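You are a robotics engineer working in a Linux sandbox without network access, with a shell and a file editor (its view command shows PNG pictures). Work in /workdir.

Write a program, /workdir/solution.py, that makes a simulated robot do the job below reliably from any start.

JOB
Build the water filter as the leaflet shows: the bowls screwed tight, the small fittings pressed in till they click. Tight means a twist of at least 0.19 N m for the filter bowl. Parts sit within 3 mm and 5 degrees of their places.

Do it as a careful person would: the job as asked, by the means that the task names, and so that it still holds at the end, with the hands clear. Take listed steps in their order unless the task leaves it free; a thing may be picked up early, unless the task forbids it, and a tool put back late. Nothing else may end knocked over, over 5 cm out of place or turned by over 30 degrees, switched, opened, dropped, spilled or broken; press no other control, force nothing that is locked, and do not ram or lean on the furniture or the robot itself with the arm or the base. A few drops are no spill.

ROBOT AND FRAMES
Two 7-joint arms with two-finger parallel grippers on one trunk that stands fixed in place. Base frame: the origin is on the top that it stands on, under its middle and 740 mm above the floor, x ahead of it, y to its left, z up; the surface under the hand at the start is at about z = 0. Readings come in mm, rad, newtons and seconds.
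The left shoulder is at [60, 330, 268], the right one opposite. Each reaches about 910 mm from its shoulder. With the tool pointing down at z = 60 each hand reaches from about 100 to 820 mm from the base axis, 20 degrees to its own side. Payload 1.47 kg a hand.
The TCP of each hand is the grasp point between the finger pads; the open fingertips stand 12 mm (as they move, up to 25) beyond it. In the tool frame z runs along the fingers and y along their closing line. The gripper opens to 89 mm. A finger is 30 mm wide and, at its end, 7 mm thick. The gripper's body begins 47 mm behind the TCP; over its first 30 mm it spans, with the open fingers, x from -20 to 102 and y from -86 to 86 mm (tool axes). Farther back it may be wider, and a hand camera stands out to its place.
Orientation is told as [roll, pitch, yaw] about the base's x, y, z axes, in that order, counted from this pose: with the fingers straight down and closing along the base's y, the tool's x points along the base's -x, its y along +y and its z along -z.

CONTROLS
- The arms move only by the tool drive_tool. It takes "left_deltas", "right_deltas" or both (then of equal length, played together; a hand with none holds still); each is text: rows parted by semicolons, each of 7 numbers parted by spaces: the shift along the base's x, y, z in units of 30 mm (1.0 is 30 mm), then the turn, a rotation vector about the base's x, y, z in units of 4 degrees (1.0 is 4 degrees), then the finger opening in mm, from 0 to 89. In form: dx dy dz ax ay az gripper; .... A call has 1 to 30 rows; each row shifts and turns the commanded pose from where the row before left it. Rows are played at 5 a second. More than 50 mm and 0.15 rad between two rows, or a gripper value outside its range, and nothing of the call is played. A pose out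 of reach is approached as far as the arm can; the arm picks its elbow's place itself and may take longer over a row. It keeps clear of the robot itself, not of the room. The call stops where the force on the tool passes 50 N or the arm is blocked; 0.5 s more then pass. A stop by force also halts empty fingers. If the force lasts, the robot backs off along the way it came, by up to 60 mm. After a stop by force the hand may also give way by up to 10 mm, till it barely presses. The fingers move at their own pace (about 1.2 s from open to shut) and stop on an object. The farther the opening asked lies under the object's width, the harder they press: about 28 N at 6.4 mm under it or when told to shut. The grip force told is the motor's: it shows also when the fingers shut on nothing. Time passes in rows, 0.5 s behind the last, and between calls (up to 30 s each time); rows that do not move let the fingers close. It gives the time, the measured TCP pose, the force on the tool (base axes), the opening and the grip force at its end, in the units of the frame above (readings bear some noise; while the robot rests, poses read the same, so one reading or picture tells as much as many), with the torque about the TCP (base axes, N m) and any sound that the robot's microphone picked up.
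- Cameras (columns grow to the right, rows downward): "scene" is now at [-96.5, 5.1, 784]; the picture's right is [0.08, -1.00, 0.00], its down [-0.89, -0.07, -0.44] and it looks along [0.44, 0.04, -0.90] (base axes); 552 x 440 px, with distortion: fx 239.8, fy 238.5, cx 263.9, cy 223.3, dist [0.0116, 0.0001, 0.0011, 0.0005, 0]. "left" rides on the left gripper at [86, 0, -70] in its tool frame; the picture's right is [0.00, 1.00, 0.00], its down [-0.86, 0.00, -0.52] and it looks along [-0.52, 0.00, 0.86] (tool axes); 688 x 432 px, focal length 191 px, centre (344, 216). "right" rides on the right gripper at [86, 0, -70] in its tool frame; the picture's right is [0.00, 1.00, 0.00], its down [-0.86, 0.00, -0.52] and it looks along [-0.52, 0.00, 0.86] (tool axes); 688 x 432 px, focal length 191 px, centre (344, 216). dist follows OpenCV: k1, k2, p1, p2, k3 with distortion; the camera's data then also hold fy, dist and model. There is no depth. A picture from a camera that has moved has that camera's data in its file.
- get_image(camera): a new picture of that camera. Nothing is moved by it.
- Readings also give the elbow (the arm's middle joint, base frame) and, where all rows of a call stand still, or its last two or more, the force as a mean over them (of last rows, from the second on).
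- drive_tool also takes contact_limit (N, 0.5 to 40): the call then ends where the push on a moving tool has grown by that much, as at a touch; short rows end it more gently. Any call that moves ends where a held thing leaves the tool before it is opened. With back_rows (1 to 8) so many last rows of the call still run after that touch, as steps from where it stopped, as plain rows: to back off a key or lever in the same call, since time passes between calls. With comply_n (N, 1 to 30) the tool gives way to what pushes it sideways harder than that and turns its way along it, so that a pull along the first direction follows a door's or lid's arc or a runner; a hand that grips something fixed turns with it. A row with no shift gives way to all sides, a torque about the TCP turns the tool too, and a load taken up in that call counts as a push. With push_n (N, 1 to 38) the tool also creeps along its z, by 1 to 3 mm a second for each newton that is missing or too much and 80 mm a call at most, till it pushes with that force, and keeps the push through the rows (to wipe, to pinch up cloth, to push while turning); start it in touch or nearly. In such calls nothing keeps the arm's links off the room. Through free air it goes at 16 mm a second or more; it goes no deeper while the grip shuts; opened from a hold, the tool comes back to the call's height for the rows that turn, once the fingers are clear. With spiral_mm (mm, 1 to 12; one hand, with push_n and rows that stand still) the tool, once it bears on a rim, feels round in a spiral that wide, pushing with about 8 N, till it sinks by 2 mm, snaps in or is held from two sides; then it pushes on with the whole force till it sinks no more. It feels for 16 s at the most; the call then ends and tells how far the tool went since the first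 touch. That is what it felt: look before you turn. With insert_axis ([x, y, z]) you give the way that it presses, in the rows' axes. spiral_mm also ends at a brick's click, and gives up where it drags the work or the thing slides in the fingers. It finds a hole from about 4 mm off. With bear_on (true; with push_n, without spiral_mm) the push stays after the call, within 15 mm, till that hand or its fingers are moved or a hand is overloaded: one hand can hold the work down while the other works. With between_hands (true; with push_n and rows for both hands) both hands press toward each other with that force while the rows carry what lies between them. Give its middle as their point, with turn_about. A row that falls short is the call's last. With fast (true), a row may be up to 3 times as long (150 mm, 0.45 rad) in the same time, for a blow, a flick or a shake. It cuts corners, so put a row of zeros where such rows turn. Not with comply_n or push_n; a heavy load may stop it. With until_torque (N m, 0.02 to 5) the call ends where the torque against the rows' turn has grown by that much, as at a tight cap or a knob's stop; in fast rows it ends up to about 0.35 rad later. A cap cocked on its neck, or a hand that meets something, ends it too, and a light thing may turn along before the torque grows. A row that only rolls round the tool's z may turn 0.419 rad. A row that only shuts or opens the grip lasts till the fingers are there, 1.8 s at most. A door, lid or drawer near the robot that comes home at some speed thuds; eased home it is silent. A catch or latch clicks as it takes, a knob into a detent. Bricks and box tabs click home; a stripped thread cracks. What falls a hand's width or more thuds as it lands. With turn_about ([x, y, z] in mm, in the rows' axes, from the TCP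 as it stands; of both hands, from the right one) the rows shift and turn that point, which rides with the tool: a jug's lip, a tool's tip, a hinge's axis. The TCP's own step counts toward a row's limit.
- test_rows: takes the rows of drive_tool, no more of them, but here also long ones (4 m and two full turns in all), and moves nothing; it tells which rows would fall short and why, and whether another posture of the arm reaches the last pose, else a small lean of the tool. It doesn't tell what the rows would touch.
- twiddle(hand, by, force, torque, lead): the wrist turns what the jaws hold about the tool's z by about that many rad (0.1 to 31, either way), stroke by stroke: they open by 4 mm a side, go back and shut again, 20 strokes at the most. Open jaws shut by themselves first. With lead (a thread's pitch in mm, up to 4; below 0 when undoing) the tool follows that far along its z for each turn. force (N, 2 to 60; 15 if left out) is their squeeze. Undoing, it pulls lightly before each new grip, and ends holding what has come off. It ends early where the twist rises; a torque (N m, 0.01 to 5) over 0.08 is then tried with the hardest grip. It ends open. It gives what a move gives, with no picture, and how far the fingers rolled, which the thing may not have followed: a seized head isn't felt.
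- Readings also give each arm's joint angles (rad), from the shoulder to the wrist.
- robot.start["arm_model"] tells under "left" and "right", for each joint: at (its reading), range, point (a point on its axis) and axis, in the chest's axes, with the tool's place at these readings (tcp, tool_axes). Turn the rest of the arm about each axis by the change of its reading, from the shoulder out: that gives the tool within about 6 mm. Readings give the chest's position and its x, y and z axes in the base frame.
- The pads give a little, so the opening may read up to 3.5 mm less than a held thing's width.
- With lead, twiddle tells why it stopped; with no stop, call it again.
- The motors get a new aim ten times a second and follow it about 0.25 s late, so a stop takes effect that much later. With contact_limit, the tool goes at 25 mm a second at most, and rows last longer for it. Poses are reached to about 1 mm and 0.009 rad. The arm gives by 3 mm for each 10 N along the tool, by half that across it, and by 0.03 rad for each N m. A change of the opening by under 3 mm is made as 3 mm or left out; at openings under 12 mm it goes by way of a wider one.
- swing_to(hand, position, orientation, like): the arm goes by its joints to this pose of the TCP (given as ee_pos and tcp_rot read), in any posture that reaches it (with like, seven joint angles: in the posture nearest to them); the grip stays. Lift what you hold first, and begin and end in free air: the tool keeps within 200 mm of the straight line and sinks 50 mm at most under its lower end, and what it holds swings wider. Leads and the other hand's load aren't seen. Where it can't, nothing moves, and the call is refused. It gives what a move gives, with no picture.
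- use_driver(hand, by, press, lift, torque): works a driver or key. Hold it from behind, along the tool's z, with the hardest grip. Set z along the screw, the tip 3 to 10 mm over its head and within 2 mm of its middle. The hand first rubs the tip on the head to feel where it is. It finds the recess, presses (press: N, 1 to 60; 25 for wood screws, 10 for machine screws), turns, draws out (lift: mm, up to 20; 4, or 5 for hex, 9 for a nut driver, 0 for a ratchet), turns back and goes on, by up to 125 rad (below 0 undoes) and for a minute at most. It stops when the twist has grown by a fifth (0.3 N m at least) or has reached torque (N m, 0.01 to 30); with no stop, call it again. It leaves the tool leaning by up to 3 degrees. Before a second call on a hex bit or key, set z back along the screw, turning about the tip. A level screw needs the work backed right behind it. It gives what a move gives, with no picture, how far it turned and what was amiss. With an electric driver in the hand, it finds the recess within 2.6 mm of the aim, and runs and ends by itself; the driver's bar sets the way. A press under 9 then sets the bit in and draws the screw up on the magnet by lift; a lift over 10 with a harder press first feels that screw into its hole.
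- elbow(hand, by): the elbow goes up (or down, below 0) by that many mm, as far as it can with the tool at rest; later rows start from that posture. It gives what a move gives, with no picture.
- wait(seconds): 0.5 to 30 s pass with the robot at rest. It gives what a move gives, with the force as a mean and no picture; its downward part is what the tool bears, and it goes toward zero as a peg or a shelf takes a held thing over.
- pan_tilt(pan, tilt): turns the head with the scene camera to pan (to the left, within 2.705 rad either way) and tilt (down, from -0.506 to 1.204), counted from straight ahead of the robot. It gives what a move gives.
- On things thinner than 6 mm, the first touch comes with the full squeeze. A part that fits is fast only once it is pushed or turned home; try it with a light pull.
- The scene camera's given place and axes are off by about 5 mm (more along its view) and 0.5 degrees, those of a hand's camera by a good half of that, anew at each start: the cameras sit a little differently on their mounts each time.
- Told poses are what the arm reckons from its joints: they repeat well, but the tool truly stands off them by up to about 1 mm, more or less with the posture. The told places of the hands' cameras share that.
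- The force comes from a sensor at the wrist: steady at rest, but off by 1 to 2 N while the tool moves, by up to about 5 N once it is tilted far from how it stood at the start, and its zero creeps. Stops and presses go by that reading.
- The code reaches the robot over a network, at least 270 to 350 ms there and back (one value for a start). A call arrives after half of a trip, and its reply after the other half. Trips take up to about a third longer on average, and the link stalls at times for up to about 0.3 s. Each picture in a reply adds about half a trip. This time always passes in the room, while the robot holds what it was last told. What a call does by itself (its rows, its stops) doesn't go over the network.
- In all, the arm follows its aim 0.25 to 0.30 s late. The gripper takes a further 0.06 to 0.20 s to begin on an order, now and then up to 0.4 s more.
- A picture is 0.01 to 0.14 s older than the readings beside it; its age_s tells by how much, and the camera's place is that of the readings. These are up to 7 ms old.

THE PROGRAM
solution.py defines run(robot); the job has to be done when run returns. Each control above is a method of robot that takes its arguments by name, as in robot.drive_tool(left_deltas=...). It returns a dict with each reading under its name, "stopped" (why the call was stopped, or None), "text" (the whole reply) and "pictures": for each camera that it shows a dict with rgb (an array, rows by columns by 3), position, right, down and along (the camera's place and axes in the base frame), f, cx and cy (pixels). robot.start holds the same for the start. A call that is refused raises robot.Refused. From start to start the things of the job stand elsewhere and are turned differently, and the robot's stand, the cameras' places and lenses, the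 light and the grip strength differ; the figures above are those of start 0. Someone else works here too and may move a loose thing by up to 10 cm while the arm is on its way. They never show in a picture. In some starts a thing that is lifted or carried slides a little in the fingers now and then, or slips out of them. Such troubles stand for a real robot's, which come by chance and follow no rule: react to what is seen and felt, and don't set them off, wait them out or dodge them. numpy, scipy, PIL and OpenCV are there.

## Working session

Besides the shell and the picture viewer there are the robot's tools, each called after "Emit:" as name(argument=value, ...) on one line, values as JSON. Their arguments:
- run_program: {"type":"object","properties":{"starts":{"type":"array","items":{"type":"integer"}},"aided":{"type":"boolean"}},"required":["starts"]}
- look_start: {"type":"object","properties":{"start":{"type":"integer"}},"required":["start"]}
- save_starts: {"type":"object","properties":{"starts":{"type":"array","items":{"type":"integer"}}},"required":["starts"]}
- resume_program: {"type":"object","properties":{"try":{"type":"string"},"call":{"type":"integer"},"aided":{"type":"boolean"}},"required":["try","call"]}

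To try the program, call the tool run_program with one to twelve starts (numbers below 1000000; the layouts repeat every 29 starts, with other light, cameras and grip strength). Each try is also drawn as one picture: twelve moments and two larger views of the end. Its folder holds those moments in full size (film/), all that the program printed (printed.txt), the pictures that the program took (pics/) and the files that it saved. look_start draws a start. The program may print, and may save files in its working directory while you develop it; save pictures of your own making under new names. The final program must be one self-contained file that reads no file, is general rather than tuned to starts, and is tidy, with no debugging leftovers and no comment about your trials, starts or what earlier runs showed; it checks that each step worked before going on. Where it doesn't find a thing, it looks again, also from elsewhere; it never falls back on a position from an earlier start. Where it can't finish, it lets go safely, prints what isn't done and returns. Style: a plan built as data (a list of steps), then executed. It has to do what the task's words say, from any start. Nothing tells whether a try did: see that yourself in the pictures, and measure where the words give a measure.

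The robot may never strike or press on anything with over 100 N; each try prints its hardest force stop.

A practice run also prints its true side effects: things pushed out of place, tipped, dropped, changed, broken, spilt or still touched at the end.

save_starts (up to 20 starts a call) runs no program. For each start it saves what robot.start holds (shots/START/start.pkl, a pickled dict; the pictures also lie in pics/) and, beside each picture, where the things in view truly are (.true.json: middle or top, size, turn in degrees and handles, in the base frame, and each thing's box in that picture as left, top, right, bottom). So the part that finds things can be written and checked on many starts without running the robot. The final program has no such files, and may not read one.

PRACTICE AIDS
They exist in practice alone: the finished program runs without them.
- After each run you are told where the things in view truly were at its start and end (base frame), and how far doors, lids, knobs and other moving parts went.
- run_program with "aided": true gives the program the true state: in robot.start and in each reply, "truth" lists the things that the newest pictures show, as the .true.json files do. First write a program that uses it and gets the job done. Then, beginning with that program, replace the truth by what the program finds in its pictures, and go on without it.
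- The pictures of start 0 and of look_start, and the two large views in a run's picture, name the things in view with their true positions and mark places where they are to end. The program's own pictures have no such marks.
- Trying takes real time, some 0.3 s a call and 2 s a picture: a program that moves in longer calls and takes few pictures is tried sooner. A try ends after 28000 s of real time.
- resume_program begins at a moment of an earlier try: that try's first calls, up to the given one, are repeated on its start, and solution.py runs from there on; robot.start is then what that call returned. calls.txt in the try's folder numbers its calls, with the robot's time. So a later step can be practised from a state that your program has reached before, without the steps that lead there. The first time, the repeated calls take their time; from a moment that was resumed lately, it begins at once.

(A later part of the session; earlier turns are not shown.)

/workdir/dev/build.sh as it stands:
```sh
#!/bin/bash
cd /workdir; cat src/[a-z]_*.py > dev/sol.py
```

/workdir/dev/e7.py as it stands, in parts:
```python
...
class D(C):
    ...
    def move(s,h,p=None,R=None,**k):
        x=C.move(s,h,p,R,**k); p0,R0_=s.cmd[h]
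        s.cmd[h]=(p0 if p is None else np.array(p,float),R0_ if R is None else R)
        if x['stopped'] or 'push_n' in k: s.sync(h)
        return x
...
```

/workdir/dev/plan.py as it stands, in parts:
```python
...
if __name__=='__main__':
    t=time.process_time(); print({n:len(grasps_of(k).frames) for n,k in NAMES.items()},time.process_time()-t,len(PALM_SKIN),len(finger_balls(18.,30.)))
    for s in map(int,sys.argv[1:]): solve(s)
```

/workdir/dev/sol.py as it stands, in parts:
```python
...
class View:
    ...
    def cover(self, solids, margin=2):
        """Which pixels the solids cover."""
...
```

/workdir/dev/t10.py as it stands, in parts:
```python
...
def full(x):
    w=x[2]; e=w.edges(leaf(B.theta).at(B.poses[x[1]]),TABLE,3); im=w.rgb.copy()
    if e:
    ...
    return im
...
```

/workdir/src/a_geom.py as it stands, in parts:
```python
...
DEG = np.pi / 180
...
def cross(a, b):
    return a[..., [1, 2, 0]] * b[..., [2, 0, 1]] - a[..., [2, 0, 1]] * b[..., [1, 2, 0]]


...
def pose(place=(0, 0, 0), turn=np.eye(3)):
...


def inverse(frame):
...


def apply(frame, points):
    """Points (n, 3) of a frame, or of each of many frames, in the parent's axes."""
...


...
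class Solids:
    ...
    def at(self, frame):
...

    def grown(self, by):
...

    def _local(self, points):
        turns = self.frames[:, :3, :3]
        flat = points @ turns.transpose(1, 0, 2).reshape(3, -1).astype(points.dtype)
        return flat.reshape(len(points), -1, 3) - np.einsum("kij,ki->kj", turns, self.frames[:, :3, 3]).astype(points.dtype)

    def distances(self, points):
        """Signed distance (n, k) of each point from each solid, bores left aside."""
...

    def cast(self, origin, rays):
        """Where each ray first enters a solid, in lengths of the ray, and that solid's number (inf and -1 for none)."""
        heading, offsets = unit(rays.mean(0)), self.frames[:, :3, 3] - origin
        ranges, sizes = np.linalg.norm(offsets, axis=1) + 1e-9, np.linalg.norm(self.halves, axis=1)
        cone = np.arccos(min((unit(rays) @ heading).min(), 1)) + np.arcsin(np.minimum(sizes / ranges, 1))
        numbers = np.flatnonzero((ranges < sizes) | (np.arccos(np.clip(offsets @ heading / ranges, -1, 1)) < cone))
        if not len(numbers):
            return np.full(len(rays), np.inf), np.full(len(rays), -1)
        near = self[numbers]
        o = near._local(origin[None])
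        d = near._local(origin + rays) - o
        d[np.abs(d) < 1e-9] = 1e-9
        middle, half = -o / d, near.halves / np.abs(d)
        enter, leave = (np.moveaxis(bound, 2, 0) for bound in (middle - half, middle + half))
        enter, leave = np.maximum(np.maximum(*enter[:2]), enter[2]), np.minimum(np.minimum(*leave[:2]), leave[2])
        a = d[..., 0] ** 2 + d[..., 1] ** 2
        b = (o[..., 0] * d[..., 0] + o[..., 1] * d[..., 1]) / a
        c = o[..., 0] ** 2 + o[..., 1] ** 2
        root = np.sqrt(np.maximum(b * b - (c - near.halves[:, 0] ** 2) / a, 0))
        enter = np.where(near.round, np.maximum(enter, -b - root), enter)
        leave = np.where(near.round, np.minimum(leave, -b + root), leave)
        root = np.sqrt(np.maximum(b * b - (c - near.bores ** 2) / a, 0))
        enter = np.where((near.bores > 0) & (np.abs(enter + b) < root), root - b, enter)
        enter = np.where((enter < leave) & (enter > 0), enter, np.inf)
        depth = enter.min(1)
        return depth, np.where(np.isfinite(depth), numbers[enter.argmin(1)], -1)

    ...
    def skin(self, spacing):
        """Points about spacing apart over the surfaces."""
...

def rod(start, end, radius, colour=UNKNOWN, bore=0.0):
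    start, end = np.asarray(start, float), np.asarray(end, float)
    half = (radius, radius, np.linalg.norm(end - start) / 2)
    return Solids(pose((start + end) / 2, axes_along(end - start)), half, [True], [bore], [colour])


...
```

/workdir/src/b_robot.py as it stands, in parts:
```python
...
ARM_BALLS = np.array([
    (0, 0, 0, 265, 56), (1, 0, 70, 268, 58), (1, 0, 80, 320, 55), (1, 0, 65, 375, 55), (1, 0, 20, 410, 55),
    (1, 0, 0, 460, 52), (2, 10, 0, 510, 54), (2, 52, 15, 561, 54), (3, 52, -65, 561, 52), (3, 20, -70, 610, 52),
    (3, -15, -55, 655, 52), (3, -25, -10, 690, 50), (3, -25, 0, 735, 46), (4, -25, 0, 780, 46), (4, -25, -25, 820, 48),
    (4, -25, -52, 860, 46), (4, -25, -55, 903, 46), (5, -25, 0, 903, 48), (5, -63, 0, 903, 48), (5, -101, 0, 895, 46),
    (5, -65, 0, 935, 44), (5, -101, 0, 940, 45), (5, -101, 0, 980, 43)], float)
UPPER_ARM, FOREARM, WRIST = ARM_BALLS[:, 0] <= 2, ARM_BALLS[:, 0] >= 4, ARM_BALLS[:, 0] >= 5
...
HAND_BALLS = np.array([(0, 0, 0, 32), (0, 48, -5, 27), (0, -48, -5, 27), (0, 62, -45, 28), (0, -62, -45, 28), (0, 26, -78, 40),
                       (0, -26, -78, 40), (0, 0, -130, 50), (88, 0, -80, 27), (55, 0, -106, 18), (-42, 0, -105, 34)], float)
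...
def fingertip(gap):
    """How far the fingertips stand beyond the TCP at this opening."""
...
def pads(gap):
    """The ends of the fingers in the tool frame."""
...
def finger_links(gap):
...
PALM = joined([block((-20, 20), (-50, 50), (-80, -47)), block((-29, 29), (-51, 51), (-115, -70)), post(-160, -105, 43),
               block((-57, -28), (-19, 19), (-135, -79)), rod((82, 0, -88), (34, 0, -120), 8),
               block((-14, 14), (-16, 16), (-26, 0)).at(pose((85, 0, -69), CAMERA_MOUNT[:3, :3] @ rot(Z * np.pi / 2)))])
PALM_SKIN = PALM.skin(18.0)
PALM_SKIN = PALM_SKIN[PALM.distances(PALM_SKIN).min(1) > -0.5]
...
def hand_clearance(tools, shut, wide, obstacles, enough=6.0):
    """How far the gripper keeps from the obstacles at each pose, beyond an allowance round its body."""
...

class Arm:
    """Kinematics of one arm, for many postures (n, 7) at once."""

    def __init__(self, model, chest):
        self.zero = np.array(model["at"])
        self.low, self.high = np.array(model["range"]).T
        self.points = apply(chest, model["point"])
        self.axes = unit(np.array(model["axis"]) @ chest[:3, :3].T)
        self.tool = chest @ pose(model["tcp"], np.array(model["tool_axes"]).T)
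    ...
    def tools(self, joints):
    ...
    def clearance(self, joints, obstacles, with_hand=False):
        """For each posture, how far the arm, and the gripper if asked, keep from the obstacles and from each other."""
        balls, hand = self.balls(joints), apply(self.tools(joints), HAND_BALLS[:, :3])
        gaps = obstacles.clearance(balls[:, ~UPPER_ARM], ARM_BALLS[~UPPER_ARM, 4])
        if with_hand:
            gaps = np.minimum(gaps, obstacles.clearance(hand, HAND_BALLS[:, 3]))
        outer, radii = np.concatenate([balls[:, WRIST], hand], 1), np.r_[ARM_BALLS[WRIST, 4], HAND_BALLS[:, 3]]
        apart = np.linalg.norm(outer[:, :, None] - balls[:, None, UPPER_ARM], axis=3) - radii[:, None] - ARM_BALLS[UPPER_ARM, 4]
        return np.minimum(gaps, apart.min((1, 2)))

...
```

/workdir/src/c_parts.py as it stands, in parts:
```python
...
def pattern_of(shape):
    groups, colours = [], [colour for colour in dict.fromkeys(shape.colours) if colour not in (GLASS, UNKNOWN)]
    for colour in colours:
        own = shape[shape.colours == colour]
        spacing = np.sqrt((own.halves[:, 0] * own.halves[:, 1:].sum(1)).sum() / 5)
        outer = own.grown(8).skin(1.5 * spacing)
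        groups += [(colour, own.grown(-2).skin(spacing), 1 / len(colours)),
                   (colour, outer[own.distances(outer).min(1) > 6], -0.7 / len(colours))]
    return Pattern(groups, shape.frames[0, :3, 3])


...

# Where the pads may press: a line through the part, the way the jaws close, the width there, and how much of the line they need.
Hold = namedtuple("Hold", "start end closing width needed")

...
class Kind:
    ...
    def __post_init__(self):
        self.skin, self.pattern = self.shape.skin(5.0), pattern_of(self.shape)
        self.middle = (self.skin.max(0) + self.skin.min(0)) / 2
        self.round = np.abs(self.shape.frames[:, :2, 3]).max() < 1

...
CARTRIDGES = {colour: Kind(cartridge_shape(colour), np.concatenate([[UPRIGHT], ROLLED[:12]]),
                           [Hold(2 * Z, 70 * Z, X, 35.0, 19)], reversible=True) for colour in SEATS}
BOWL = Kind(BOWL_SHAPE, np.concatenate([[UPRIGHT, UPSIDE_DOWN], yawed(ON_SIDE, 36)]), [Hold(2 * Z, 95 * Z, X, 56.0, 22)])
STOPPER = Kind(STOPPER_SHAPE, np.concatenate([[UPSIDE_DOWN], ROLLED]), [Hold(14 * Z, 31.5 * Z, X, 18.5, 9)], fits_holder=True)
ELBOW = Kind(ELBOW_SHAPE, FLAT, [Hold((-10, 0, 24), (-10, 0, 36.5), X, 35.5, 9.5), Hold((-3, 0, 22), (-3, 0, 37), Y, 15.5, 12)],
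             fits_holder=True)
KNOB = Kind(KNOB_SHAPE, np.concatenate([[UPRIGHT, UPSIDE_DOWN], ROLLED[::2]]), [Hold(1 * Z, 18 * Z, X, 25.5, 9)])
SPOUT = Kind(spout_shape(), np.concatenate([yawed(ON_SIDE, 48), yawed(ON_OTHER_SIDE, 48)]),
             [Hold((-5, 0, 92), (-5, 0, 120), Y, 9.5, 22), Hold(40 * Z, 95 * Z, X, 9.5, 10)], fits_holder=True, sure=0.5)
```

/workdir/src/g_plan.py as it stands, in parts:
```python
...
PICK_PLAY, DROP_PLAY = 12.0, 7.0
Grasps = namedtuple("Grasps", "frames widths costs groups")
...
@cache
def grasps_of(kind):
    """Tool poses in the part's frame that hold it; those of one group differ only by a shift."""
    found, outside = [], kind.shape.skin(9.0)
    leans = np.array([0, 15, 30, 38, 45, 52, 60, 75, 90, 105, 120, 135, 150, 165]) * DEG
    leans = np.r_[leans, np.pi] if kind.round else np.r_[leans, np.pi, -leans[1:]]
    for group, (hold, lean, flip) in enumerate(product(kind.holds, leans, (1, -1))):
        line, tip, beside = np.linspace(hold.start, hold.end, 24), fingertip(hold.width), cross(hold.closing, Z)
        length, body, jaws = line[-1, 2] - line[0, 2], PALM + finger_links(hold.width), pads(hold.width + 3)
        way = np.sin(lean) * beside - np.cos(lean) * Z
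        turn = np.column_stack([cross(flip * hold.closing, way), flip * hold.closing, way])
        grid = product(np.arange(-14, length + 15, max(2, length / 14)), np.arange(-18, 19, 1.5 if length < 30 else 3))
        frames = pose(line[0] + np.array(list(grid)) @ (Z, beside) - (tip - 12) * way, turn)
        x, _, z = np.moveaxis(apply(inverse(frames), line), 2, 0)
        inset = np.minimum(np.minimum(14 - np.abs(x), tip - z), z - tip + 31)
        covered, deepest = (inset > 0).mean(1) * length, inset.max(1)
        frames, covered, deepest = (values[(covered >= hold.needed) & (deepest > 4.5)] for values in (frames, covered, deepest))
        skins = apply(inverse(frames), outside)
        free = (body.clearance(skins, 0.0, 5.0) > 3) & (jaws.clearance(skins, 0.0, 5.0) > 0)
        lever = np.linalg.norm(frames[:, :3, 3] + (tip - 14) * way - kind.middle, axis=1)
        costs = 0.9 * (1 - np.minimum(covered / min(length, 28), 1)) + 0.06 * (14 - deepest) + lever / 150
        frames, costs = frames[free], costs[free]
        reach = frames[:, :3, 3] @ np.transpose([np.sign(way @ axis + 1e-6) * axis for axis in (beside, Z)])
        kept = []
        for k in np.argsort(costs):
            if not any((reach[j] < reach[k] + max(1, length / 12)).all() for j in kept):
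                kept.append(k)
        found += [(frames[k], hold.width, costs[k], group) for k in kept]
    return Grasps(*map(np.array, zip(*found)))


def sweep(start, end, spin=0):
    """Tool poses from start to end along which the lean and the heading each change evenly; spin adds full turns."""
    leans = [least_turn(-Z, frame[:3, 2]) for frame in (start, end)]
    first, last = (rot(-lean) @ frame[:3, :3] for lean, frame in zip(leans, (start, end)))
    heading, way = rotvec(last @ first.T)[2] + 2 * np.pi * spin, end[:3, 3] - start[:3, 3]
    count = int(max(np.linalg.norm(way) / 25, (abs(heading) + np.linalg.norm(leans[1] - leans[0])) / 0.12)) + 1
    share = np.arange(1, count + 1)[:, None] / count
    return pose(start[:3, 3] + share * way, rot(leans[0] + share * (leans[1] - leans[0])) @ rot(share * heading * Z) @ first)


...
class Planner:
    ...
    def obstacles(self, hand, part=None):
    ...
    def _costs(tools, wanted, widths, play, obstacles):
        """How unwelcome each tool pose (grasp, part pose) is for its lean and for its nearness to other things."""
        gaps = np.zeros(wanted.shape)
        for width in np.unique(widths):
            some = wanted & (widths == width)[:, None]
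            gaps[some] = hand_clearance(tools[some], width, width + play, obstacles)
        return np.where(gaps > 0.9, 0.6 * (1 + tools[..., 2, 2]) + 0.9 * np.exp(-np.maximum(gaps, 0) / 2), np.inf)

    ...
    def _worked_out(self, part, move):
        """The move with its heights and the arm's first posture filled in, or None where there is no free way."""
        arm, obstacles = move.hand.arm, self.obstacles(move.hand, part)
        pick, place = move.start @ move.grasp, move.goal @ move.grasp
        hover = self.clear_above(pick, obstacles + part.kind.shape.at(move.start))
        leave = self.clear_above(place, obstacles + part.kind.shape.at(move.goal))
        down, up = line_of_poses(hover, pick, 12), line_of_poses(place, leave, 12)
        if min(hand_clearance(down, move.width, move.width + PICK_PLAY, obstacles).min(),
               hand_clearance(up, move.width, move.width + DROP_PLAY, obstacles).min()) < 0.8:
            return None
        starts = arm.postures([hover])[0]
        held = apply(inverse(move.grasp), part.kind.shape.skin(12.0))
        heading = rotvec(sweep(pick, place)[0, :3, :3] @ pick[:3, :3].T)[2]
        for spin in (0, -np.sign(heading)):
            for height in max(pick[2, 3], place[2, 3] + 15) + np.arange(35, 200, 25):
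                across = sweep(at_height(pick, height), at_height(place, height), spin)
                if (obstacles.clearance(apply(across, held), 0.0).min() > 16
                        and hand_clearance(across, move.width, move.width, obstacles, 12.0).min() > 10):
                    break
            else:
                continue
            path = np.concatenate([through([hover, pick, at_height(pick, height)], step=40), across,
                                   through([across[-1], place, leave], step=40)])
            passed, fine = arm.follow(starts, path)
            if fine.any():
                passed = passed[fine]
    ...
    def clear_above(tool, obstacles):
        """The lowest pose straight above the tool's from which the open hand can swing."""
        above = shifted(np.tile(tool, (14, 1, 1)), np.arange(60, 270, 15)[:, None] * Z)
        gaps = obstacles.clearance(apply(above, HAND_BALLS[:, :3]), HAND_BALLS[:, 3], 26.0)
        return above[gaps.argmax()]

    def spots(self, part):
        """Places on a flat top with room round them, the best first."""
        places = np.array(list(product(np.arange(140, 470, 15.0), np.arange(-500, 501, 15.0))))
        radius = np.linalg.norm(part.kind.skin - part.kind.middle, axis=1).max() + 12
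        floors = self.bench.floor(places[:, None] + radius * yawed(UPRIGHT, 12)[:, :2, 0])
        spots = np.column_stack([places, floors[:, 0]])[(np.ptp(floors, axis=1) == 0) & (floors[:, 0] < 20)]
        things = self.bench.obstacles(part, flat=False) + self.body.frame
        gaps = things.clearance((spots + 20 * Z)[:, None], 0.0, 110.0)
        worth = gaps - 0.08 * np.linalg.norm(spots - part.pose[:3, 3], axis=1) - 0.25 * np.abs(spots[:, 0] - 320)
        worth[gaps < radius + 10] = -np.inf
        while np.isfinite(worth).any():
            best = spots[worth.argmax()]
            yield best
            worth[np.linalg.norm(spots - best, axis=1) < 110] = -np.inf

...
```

```bash
cd /workdir; python3 - <<'E'
s=open('src/a_geom.py').read()
a=s.index('    def _local('); b=s.index('    def cast(')
s=s[:a]+'''    def _depths(self, relative, points, which=slice(None)):
        """Signed distances (k, n) of points from solids, bores left aside, given the points' frame in each solid's."""
        rows = relative[:, :3].transpose(1, 0, 2).reshape(-1, 4).astype(np.float32)
        x, y, z = np.abs(rows[:, :3] @ np.transpose(points).astype(np.float32) + rows[:, 3:]).reshape(3, len(relative), len(points))
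        half, is_round = self.halves[which].T[..., None].astype(np.float32), self.round[which]
        x[is_round], y[is_round] = np.sqrt(x[is_round] ** 2 + y[is_round] ** 2), -1e4
        x, y, z = x - half[0], y - half[1], z - half[2]
        inside = np.minimum(np.maximum(np.maximum(x, y), z), 0)
        return np.sqrt(np.maximum(x, 0) ** 2 + np.maximum(y, 0) ** 2 + np.maximum(z, 0) ** 2) + inside

    def distance(self, points, enough=60.0):
        """How far each point (..., 3) lies from the nearest solid, capped at enough."""
        flat, back = np.reshape(points, (-1, 3)), inverse(self.frames)
        out = np.full(len(flat), enough)
        for first in range(0, len(flat), 1000):
            some = flat[first:first + 1000]
            middle = some.mean(0)
            near = self._depths(back, [middle])[:, 0] < np.linalg.norm(some - middle, axis=1).max() + enough
            out[first:first + 1000] = self._depths(back[near], some, near).min(0, initial=enough)
        return out.reshape(np.shape(points)[:-1])

    def clearance(self, frames, clusters, enough):
        """The least gap, capped at enough, between the solids and a body of clustered balls, at each of its poses."""
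        out, back = np.full(len(frames), enough), inverse(self.frames)
        for middle, span, balls in clusters:
            free = np.flatnonzero(out > 0)
            solids, poses = np.nonzero(self._depths(back, apply(frames[free], [middle])[:, 0]) < span + out[free])
            for first in range(0, len(poses), 800):
                which, some = solids[first:first + 800], free[poses[first:first + 800]]
                np.minimum.at(out, some, (self._depths(back[which] @ frames[some], balls[:, :3], which) - balls[:, 3]).min(1))
        return out

'''+s[b:]
s=s.replace('''        o = near._local(origin[None])
        d = near._local(origin + rays) - o
''','''        o = apply(inverse(near.frames), [origin]).reshape(1, -1, 3)
        d = (rays @ near.frames[:, :3, :3].transpose(1, 0, 2).reshape(3, -1)).reshape(len(rays), -1, 3)
''')
s=s.replace('''def rod(''','''def clustered(points, radii=0.0, size=55.0):
    """Balls sorted into neighbourhoods (middle, radius, balls), those farthest along z first."""
    balls = np.column_stack([points, np.broadcast_to(radii, len(points))]).astype(np.float32)
    cells = np.unique((points[:, ::-1] + (0, 0, size / 2)) // size, axis=0, return_inverse=True)[1].ravel()
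    groups = [balls[cells == cell] for cell in range(cells.max(), -1, -1)]
    middles = [(group.max(0) + group.min(0))[:3] / 2 for group in groups]
    return [(middle, (np.linalg.norm(group[:, :3] - middle, axis=1) + group[:, 3]).max(), group) for middle, group in zip(middles, groups)]


def rod(''',1)
open('src/a_geom.py','w').write(s)
s=open('src/b_robot.py').read()
a=s.index('PALM_SKIN = PALM.skin'); b=s.index('class Arm')
s=s[:a]+'''

@cache
def hand_body(shut, wide):
    """Clustered balls over the gripper as its fingers move between two openings, with an allowance round the palm."""
    tips, palm, beads = pads(shut).skin(10.0), PALM.skin(17.0), finger_links(wide).beads()
    tips, palm = np.vstack([pads(wide).skin(10.0), tips[tips[:, 2] > fingertip(shut) - 1]]), palm[PALM.distance(palm) > -0.5]
    return (clustered(np.vstack([tips, beads[:, :3]]) , np.r_[np.zeros(len(tips)), beads[:, 3] + 2], 70.0)
            + clustered(palm, 7.0, 110.0))


'''.replace("]) , np","]), np")+s[b:]
a=s.index('        gaps = obstacles.clearance(balls[:, ~UPPER'); b=s.index('        outer, radii')
s=s[:a]+'''        gaps = (obstacles.distance(np.swapaxes(balls[:, ~UPPER_ARM], 0, 1), 110.0).T - ARM_BALLS[~UPPER_ARM, 4]).min(1)
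        if with_hand:
            gaps = np.minimum(gaps, (obstacles.distance(hand, 110.0) - HAND_BALLS[:, 3]).min(1))
'''+s[b:]
open('src/b_robot.py','w').write(s)
s=open('src/c_parts.py').read()
s=s.replace("outer[own.distances(outer).min(1) > 6]","outer[own.distance(outer) > 6]")
s=s.replace("        self.middle = (","        self.body, self.middle = clustered(self.shape.skin(9.0)), (")
open('src/c_parts.py','w').write(s)
s=open('src/g_plan.py').read()
a=s.index('@cache\ndef grasps_of'); b=s.index('def sweep')
s=s[:a]+'''@cache
def grasps_of(kind):
    """Tool poses in the part's frame that hold it; those of one group differ only by a shift."""
    found = []
    leans = np.array([0, 15, 30, 38, 45, 52, 60, 75, 90, 105, 120, 135, 150, 165]) * DEG
    leans = np.r_[leans, np.pi] if kind.round else np.r_[leans, np.pi, -leans[1:]]
    for group, (hold, lean, flip) in enumerate(product(kind.holds, leans, (1, -1))):
        line, tip, beside = np.linspace(hold.start, hold.end, 24), fingertip(hold.width), cross(hold.closing, Z)
        length, way = line[-1, 2] - line[0, 2], np.sin(lean) * beside - np.cos(lean) * Z
        turn = np.column_stack([cross(flip * hold.closing, way), flip * hold.closing, way])
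        # A grasp is placed by how far the pads' foremost corners reach across the line and along it.
        ahead, onward = beside * np.sign(np.sin(lean) + 1e-6), Z * np.sign(way[2] - 1e-6)
        corners = np.array([(-15, 0, tip), (15, 0, tip)]) @ turn.T
        acrosses = np.r_[hold.depth - 1.6, hold.depth - 4, 15] if abs(np.sin(lean)) < 0.1 else hold.depth - np.array([1.6, 3.5, 7, 12, -3, -7])
        alongs = np.arange(-length / 2, length / 2 + 22, max(2.5, length / 10))
        reaches = np.array(list(product(acrosses, alongs))) - ((corners @ ahead).max(), (corners @ onward).max())
        frames = pose(line.mean(0) + reaches @ (ahead, onward), turn)
        x, _, z = np.moveaxis(apply(inverse(frames), line), 2, 0)
        inset = np.minimum(np.minimum(15 - np.abs(x), tip - z), z - tip + 31)
        covered, deepest = (inset > 0.5).mean(1) * length, inset.max(1)
        lever = np.linalg.norm(frames[:, :3, 3] + (tip - 14) * way - kind.middle, axis=1)
        costs = 0.9 * (1 - np.minimum(covered / min(length, 28), 1)) + 0.06 * (15 - deepest) + lever / 150
        good = np.flatnonzero((covered >= hold.needed) & (deepest > 3.5))
        hand = (PALM + finger_links(hold.width)).grown(3) + pads(hold.width + 3)
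        good, kept = good[hand.clearance(inverse(frames[good]), kind.body, 1.0) > 0], []
        for k in good[np.argsort(costs[good])]:
            if not (reaches[kept] < reaches[k] + 0.1).all(1).any():
                kept.append(k)
        found += [(frames[k], hold.width, costs[k], group) for k in kept]
    return Grasps(*map(np.array, zip(*found)))


'''+s[b:]
s=s.replace("hand_clearance(tools[some], width, width + play, obstacles)","obstacles.clearance(tools[some], hand_body(width, width + play), 6.0)")
s=s.replace('''        if min(hand_clearance(down, move.width, move.width + PICK_PLAY, obstacles).min(),
               hand_clearance(up, move.width, move.width + DROP_PLAY, obstacles).min()) < 0.8:
            return None
''','''        if any(obstacles.clearance(leg, hand_body(move.width, move.width + play), 1.0).min() < 0.8
               for leg, play in ((down, PICK_PLAY), (up, DROP_PLAY))):
            return None
''')
s=s.replace("        held = apply(inverse(move.grasp), part.kind.shape.skin(12.0))\n","")
s=s.replace('''(obstacles.clearance(apply(across, held), 0.0).min() > 16
                        and hand_clearance(across, move.width, move.width, obstacles, 12.0).min() > 10)''','''(obstacles.clearance(across @ inverse(move.grasp), part.kind.body, 17.0).min() > 16
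                        and obstacles.clearance(across, hand_body(move.width, move.width), 11.0).min() > 10)''')
s=s.replace("gaps = obstacles.clearance(apply(above, HAND_BALLS[:, :3]), HAND_BALLS[:, 3], 26.0)\n        return above[gaps.argmax()]","gaps = (obstacles.distance(apply(above, HAND_BALLS[:, :3]), 80.0) - HAND_BALLS[:, 3]).min(1)\n        return above[np.minimum(gaps, 26).argmax()]")
s=s.replace("things.clearance((spots + 20 * Z)[:, None], 0.0, 110.0)","things.distance(spots + 20 * Z, 110.0)")
open('src/g_plan.py','w').write(s)
s=open('src/c_parts.py').read()
s=s.replace('''# Where the pads may press: a line through the part, the way the jaws close, the width there, and how much of the line they need.
Hold = namedtuple("Hold", "start end closing width needed")''','''# Where the pads may press: a line through the part, the way the jaws close, the width there, how far the part
# reaches beside the line, and how much of the line the pads must cover.
Hold = namedtuple("Hold", "start end closing width depth needed")''')
s=s.replace("X, 35.0, 19)","X, 35.0, 17.4, 19)").replace("X, 56.0, 22)","X, 56.0, 24, 22)").replace("X, 18.5, 9)","X, 18.5, 9.3, 9)").replace("X, 35.5, 9.5)","X, 35.5, 7.8, 8)").replace("Y, 15.5, 12)","Y, 15.5, 12, 12)").replace("X, 25.5, 9)","X, 25.5, 12.8, 9)").replace("Y, 9.5, 22)","Y, 9.5, 15, 22)").replace("X, 9.5, 10)","X, 9.5, 6.5, 7)")
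open('src/c_parts.py','w').write(s)
E
cd dev; ./build.sh; sed -i 's/,len(PALM_SKIN),len(finger_balls(18.,30.))/,[len(c[2]) for c in hand_body(18.,30.)]/' plan.py; export OMP_NUM_THREADS=1 OPENBLAS_NUM_THREADS=1; timeout 550 python3 -m cProfile -s tottime plan.py 0 1 | head -20 | cut -c1-700
```

```text
{'filter bowl': 298, 'orange cartridge': 530, 'black cartridge': 530, 'white cartridge': 530, 'flush stopper': 616, 'inlet elbow': 1846, 'flow knob': 736, 'filter spout': 884} 2.452771078 [56, 56, 54, 54, 4, 4, 19, 64, 6, 18, 56, 6, 1, 43, 4, 38, 4]
0: | wh l l30>60@-105 h163 c1.7 | bl l l30>30@-60 h196 c0.4 | or l l38>52@-75 h144 c1.5 | bo VIA l l15>0@-60 h188 c0.9 [ 344. -317.]; l l30>60@0 h227 c0.8 | bo l l30>30@-60 h214 c0.4 | bo r l45>45@-30 h204 c1.3 | el VIA r l15>15@-15 h212 c1.8 [ 303. -125.]; l l38>52@90 h228 c3.0 | st ASIDE l l0>0@-165 h78 c1.1 [439. 486.]; ASIDE l l0>0@-165 h78 c1.1 [439. 486.]; ASIDE l l0>0@-165 h78 c1.1 [439. 486.]; | kn l l0>0@-180 h201 c1.2 | sp l l4>0@-180 h206 c0.7 t27
1: | wh l l15>15@-30 h152 c0.6 | bl l l38>38@-30 h210 c0.6 | or FAIL | bo l l30>60@45 h202 c1.2 | bo l l0>0@-180 h228 c0.4 | bo r l38>52@-45 h203 c1.2 | el ASIDE l l30>30@-30 h80 c2.1 [342. 489.]; ASIDE l l0>0@-30 h78 c2.1 [342. 489.]; ASIDE l l0>0@-30 h78 c2.1 [342. 489.]; | st ASIDE r l30>30@-75 h82 c2.0 [316. 446.]; ASIDE l l15>15@45 h81 c1.8 [331. 457.]; ASIDE l l15>15@45 h81 c1.3 [331. 472.]; | kn l l0>0@-180 h204 c1.3 | sp l l4>0@-180 h206 c0.7 t129
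         17073315 function calls (17058595 primitive calls) in 161.086 seconds

   Ordered by: internal time

   ncalls  tottime  percall  cumtime  percall filename:lineno(function)
    83564   37.575    0.000   45.689    0.001 sol.py:364(links)
    63275   26.891    0.000   68.378    0.001 sol.py:396(_correction)
   139556   26.764    0.000   29.378    0.000 sol.py:136(_depths)
    63275    6.349    0.000    7.943    0.000 _linalg.py:382(solve)
   119174    5.476    0.000    8.300    0.000 sol.py:48(pose)
   598311    5.038    0.000    5.038    0.000 {method 'reduce' of 'numpy.ufunc' objects}
     9513    5.006    0.001   38.653    0.004 sol.py:157(clearance)
    82579    3.949    0.000    3.949    0.000 sol.py:36(cross)
   261398    3.582    0.000    6.531    0.000 _linalg.py:2623(norm)
      939    3.261    0.003   74.973    0.080 sol.py:414(postures)
   103052    2.365    0.000    3.015    0.000 sol.py:60(apply)
   200276    2.364    0.000    2.364    0.000 {method 'nonzero' of 'numpy.ndarray' objects}
```

```bash
cd /workdir; ls; ls src dev; wc -l src/*.py
```

```text
dev
pics
runs
shots
solution.py
src
start0
dev:
__pycache__
build.sh
cal.py
cal1.py
cal1m.py
cal2.py
cams0.pkl
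cams1.pkl
collect.py
data.py
det.py
e1.py
e2.py
e3.py
e4.py
e5.py
e6.py
e7.py
e8.py
init.py
inita.pkl
initb.pkl
kin.py
lab.pkl
lab.py
lab2.py
lib.py
mont.py
plan.py
sol.py
summ.py
t1.py
t10.py
t11.py
t2.py
t3.py
t4.py
t5.py
t6.py
t7.py
t8.py
t9.py

src:
a_geom.py
b_robot.py
c_parts.py
d_vision.py
e_motion.py
f_bench.py
g_plan.py
  274 src/a_geom.py
  188 src/b_robot.py
  117 src/c_parts.py
  237 src/d_vision.py
  107 src/e_motion.py
  103 src/f_bench.py
  195 src/g_plan.py
 1221 total
```

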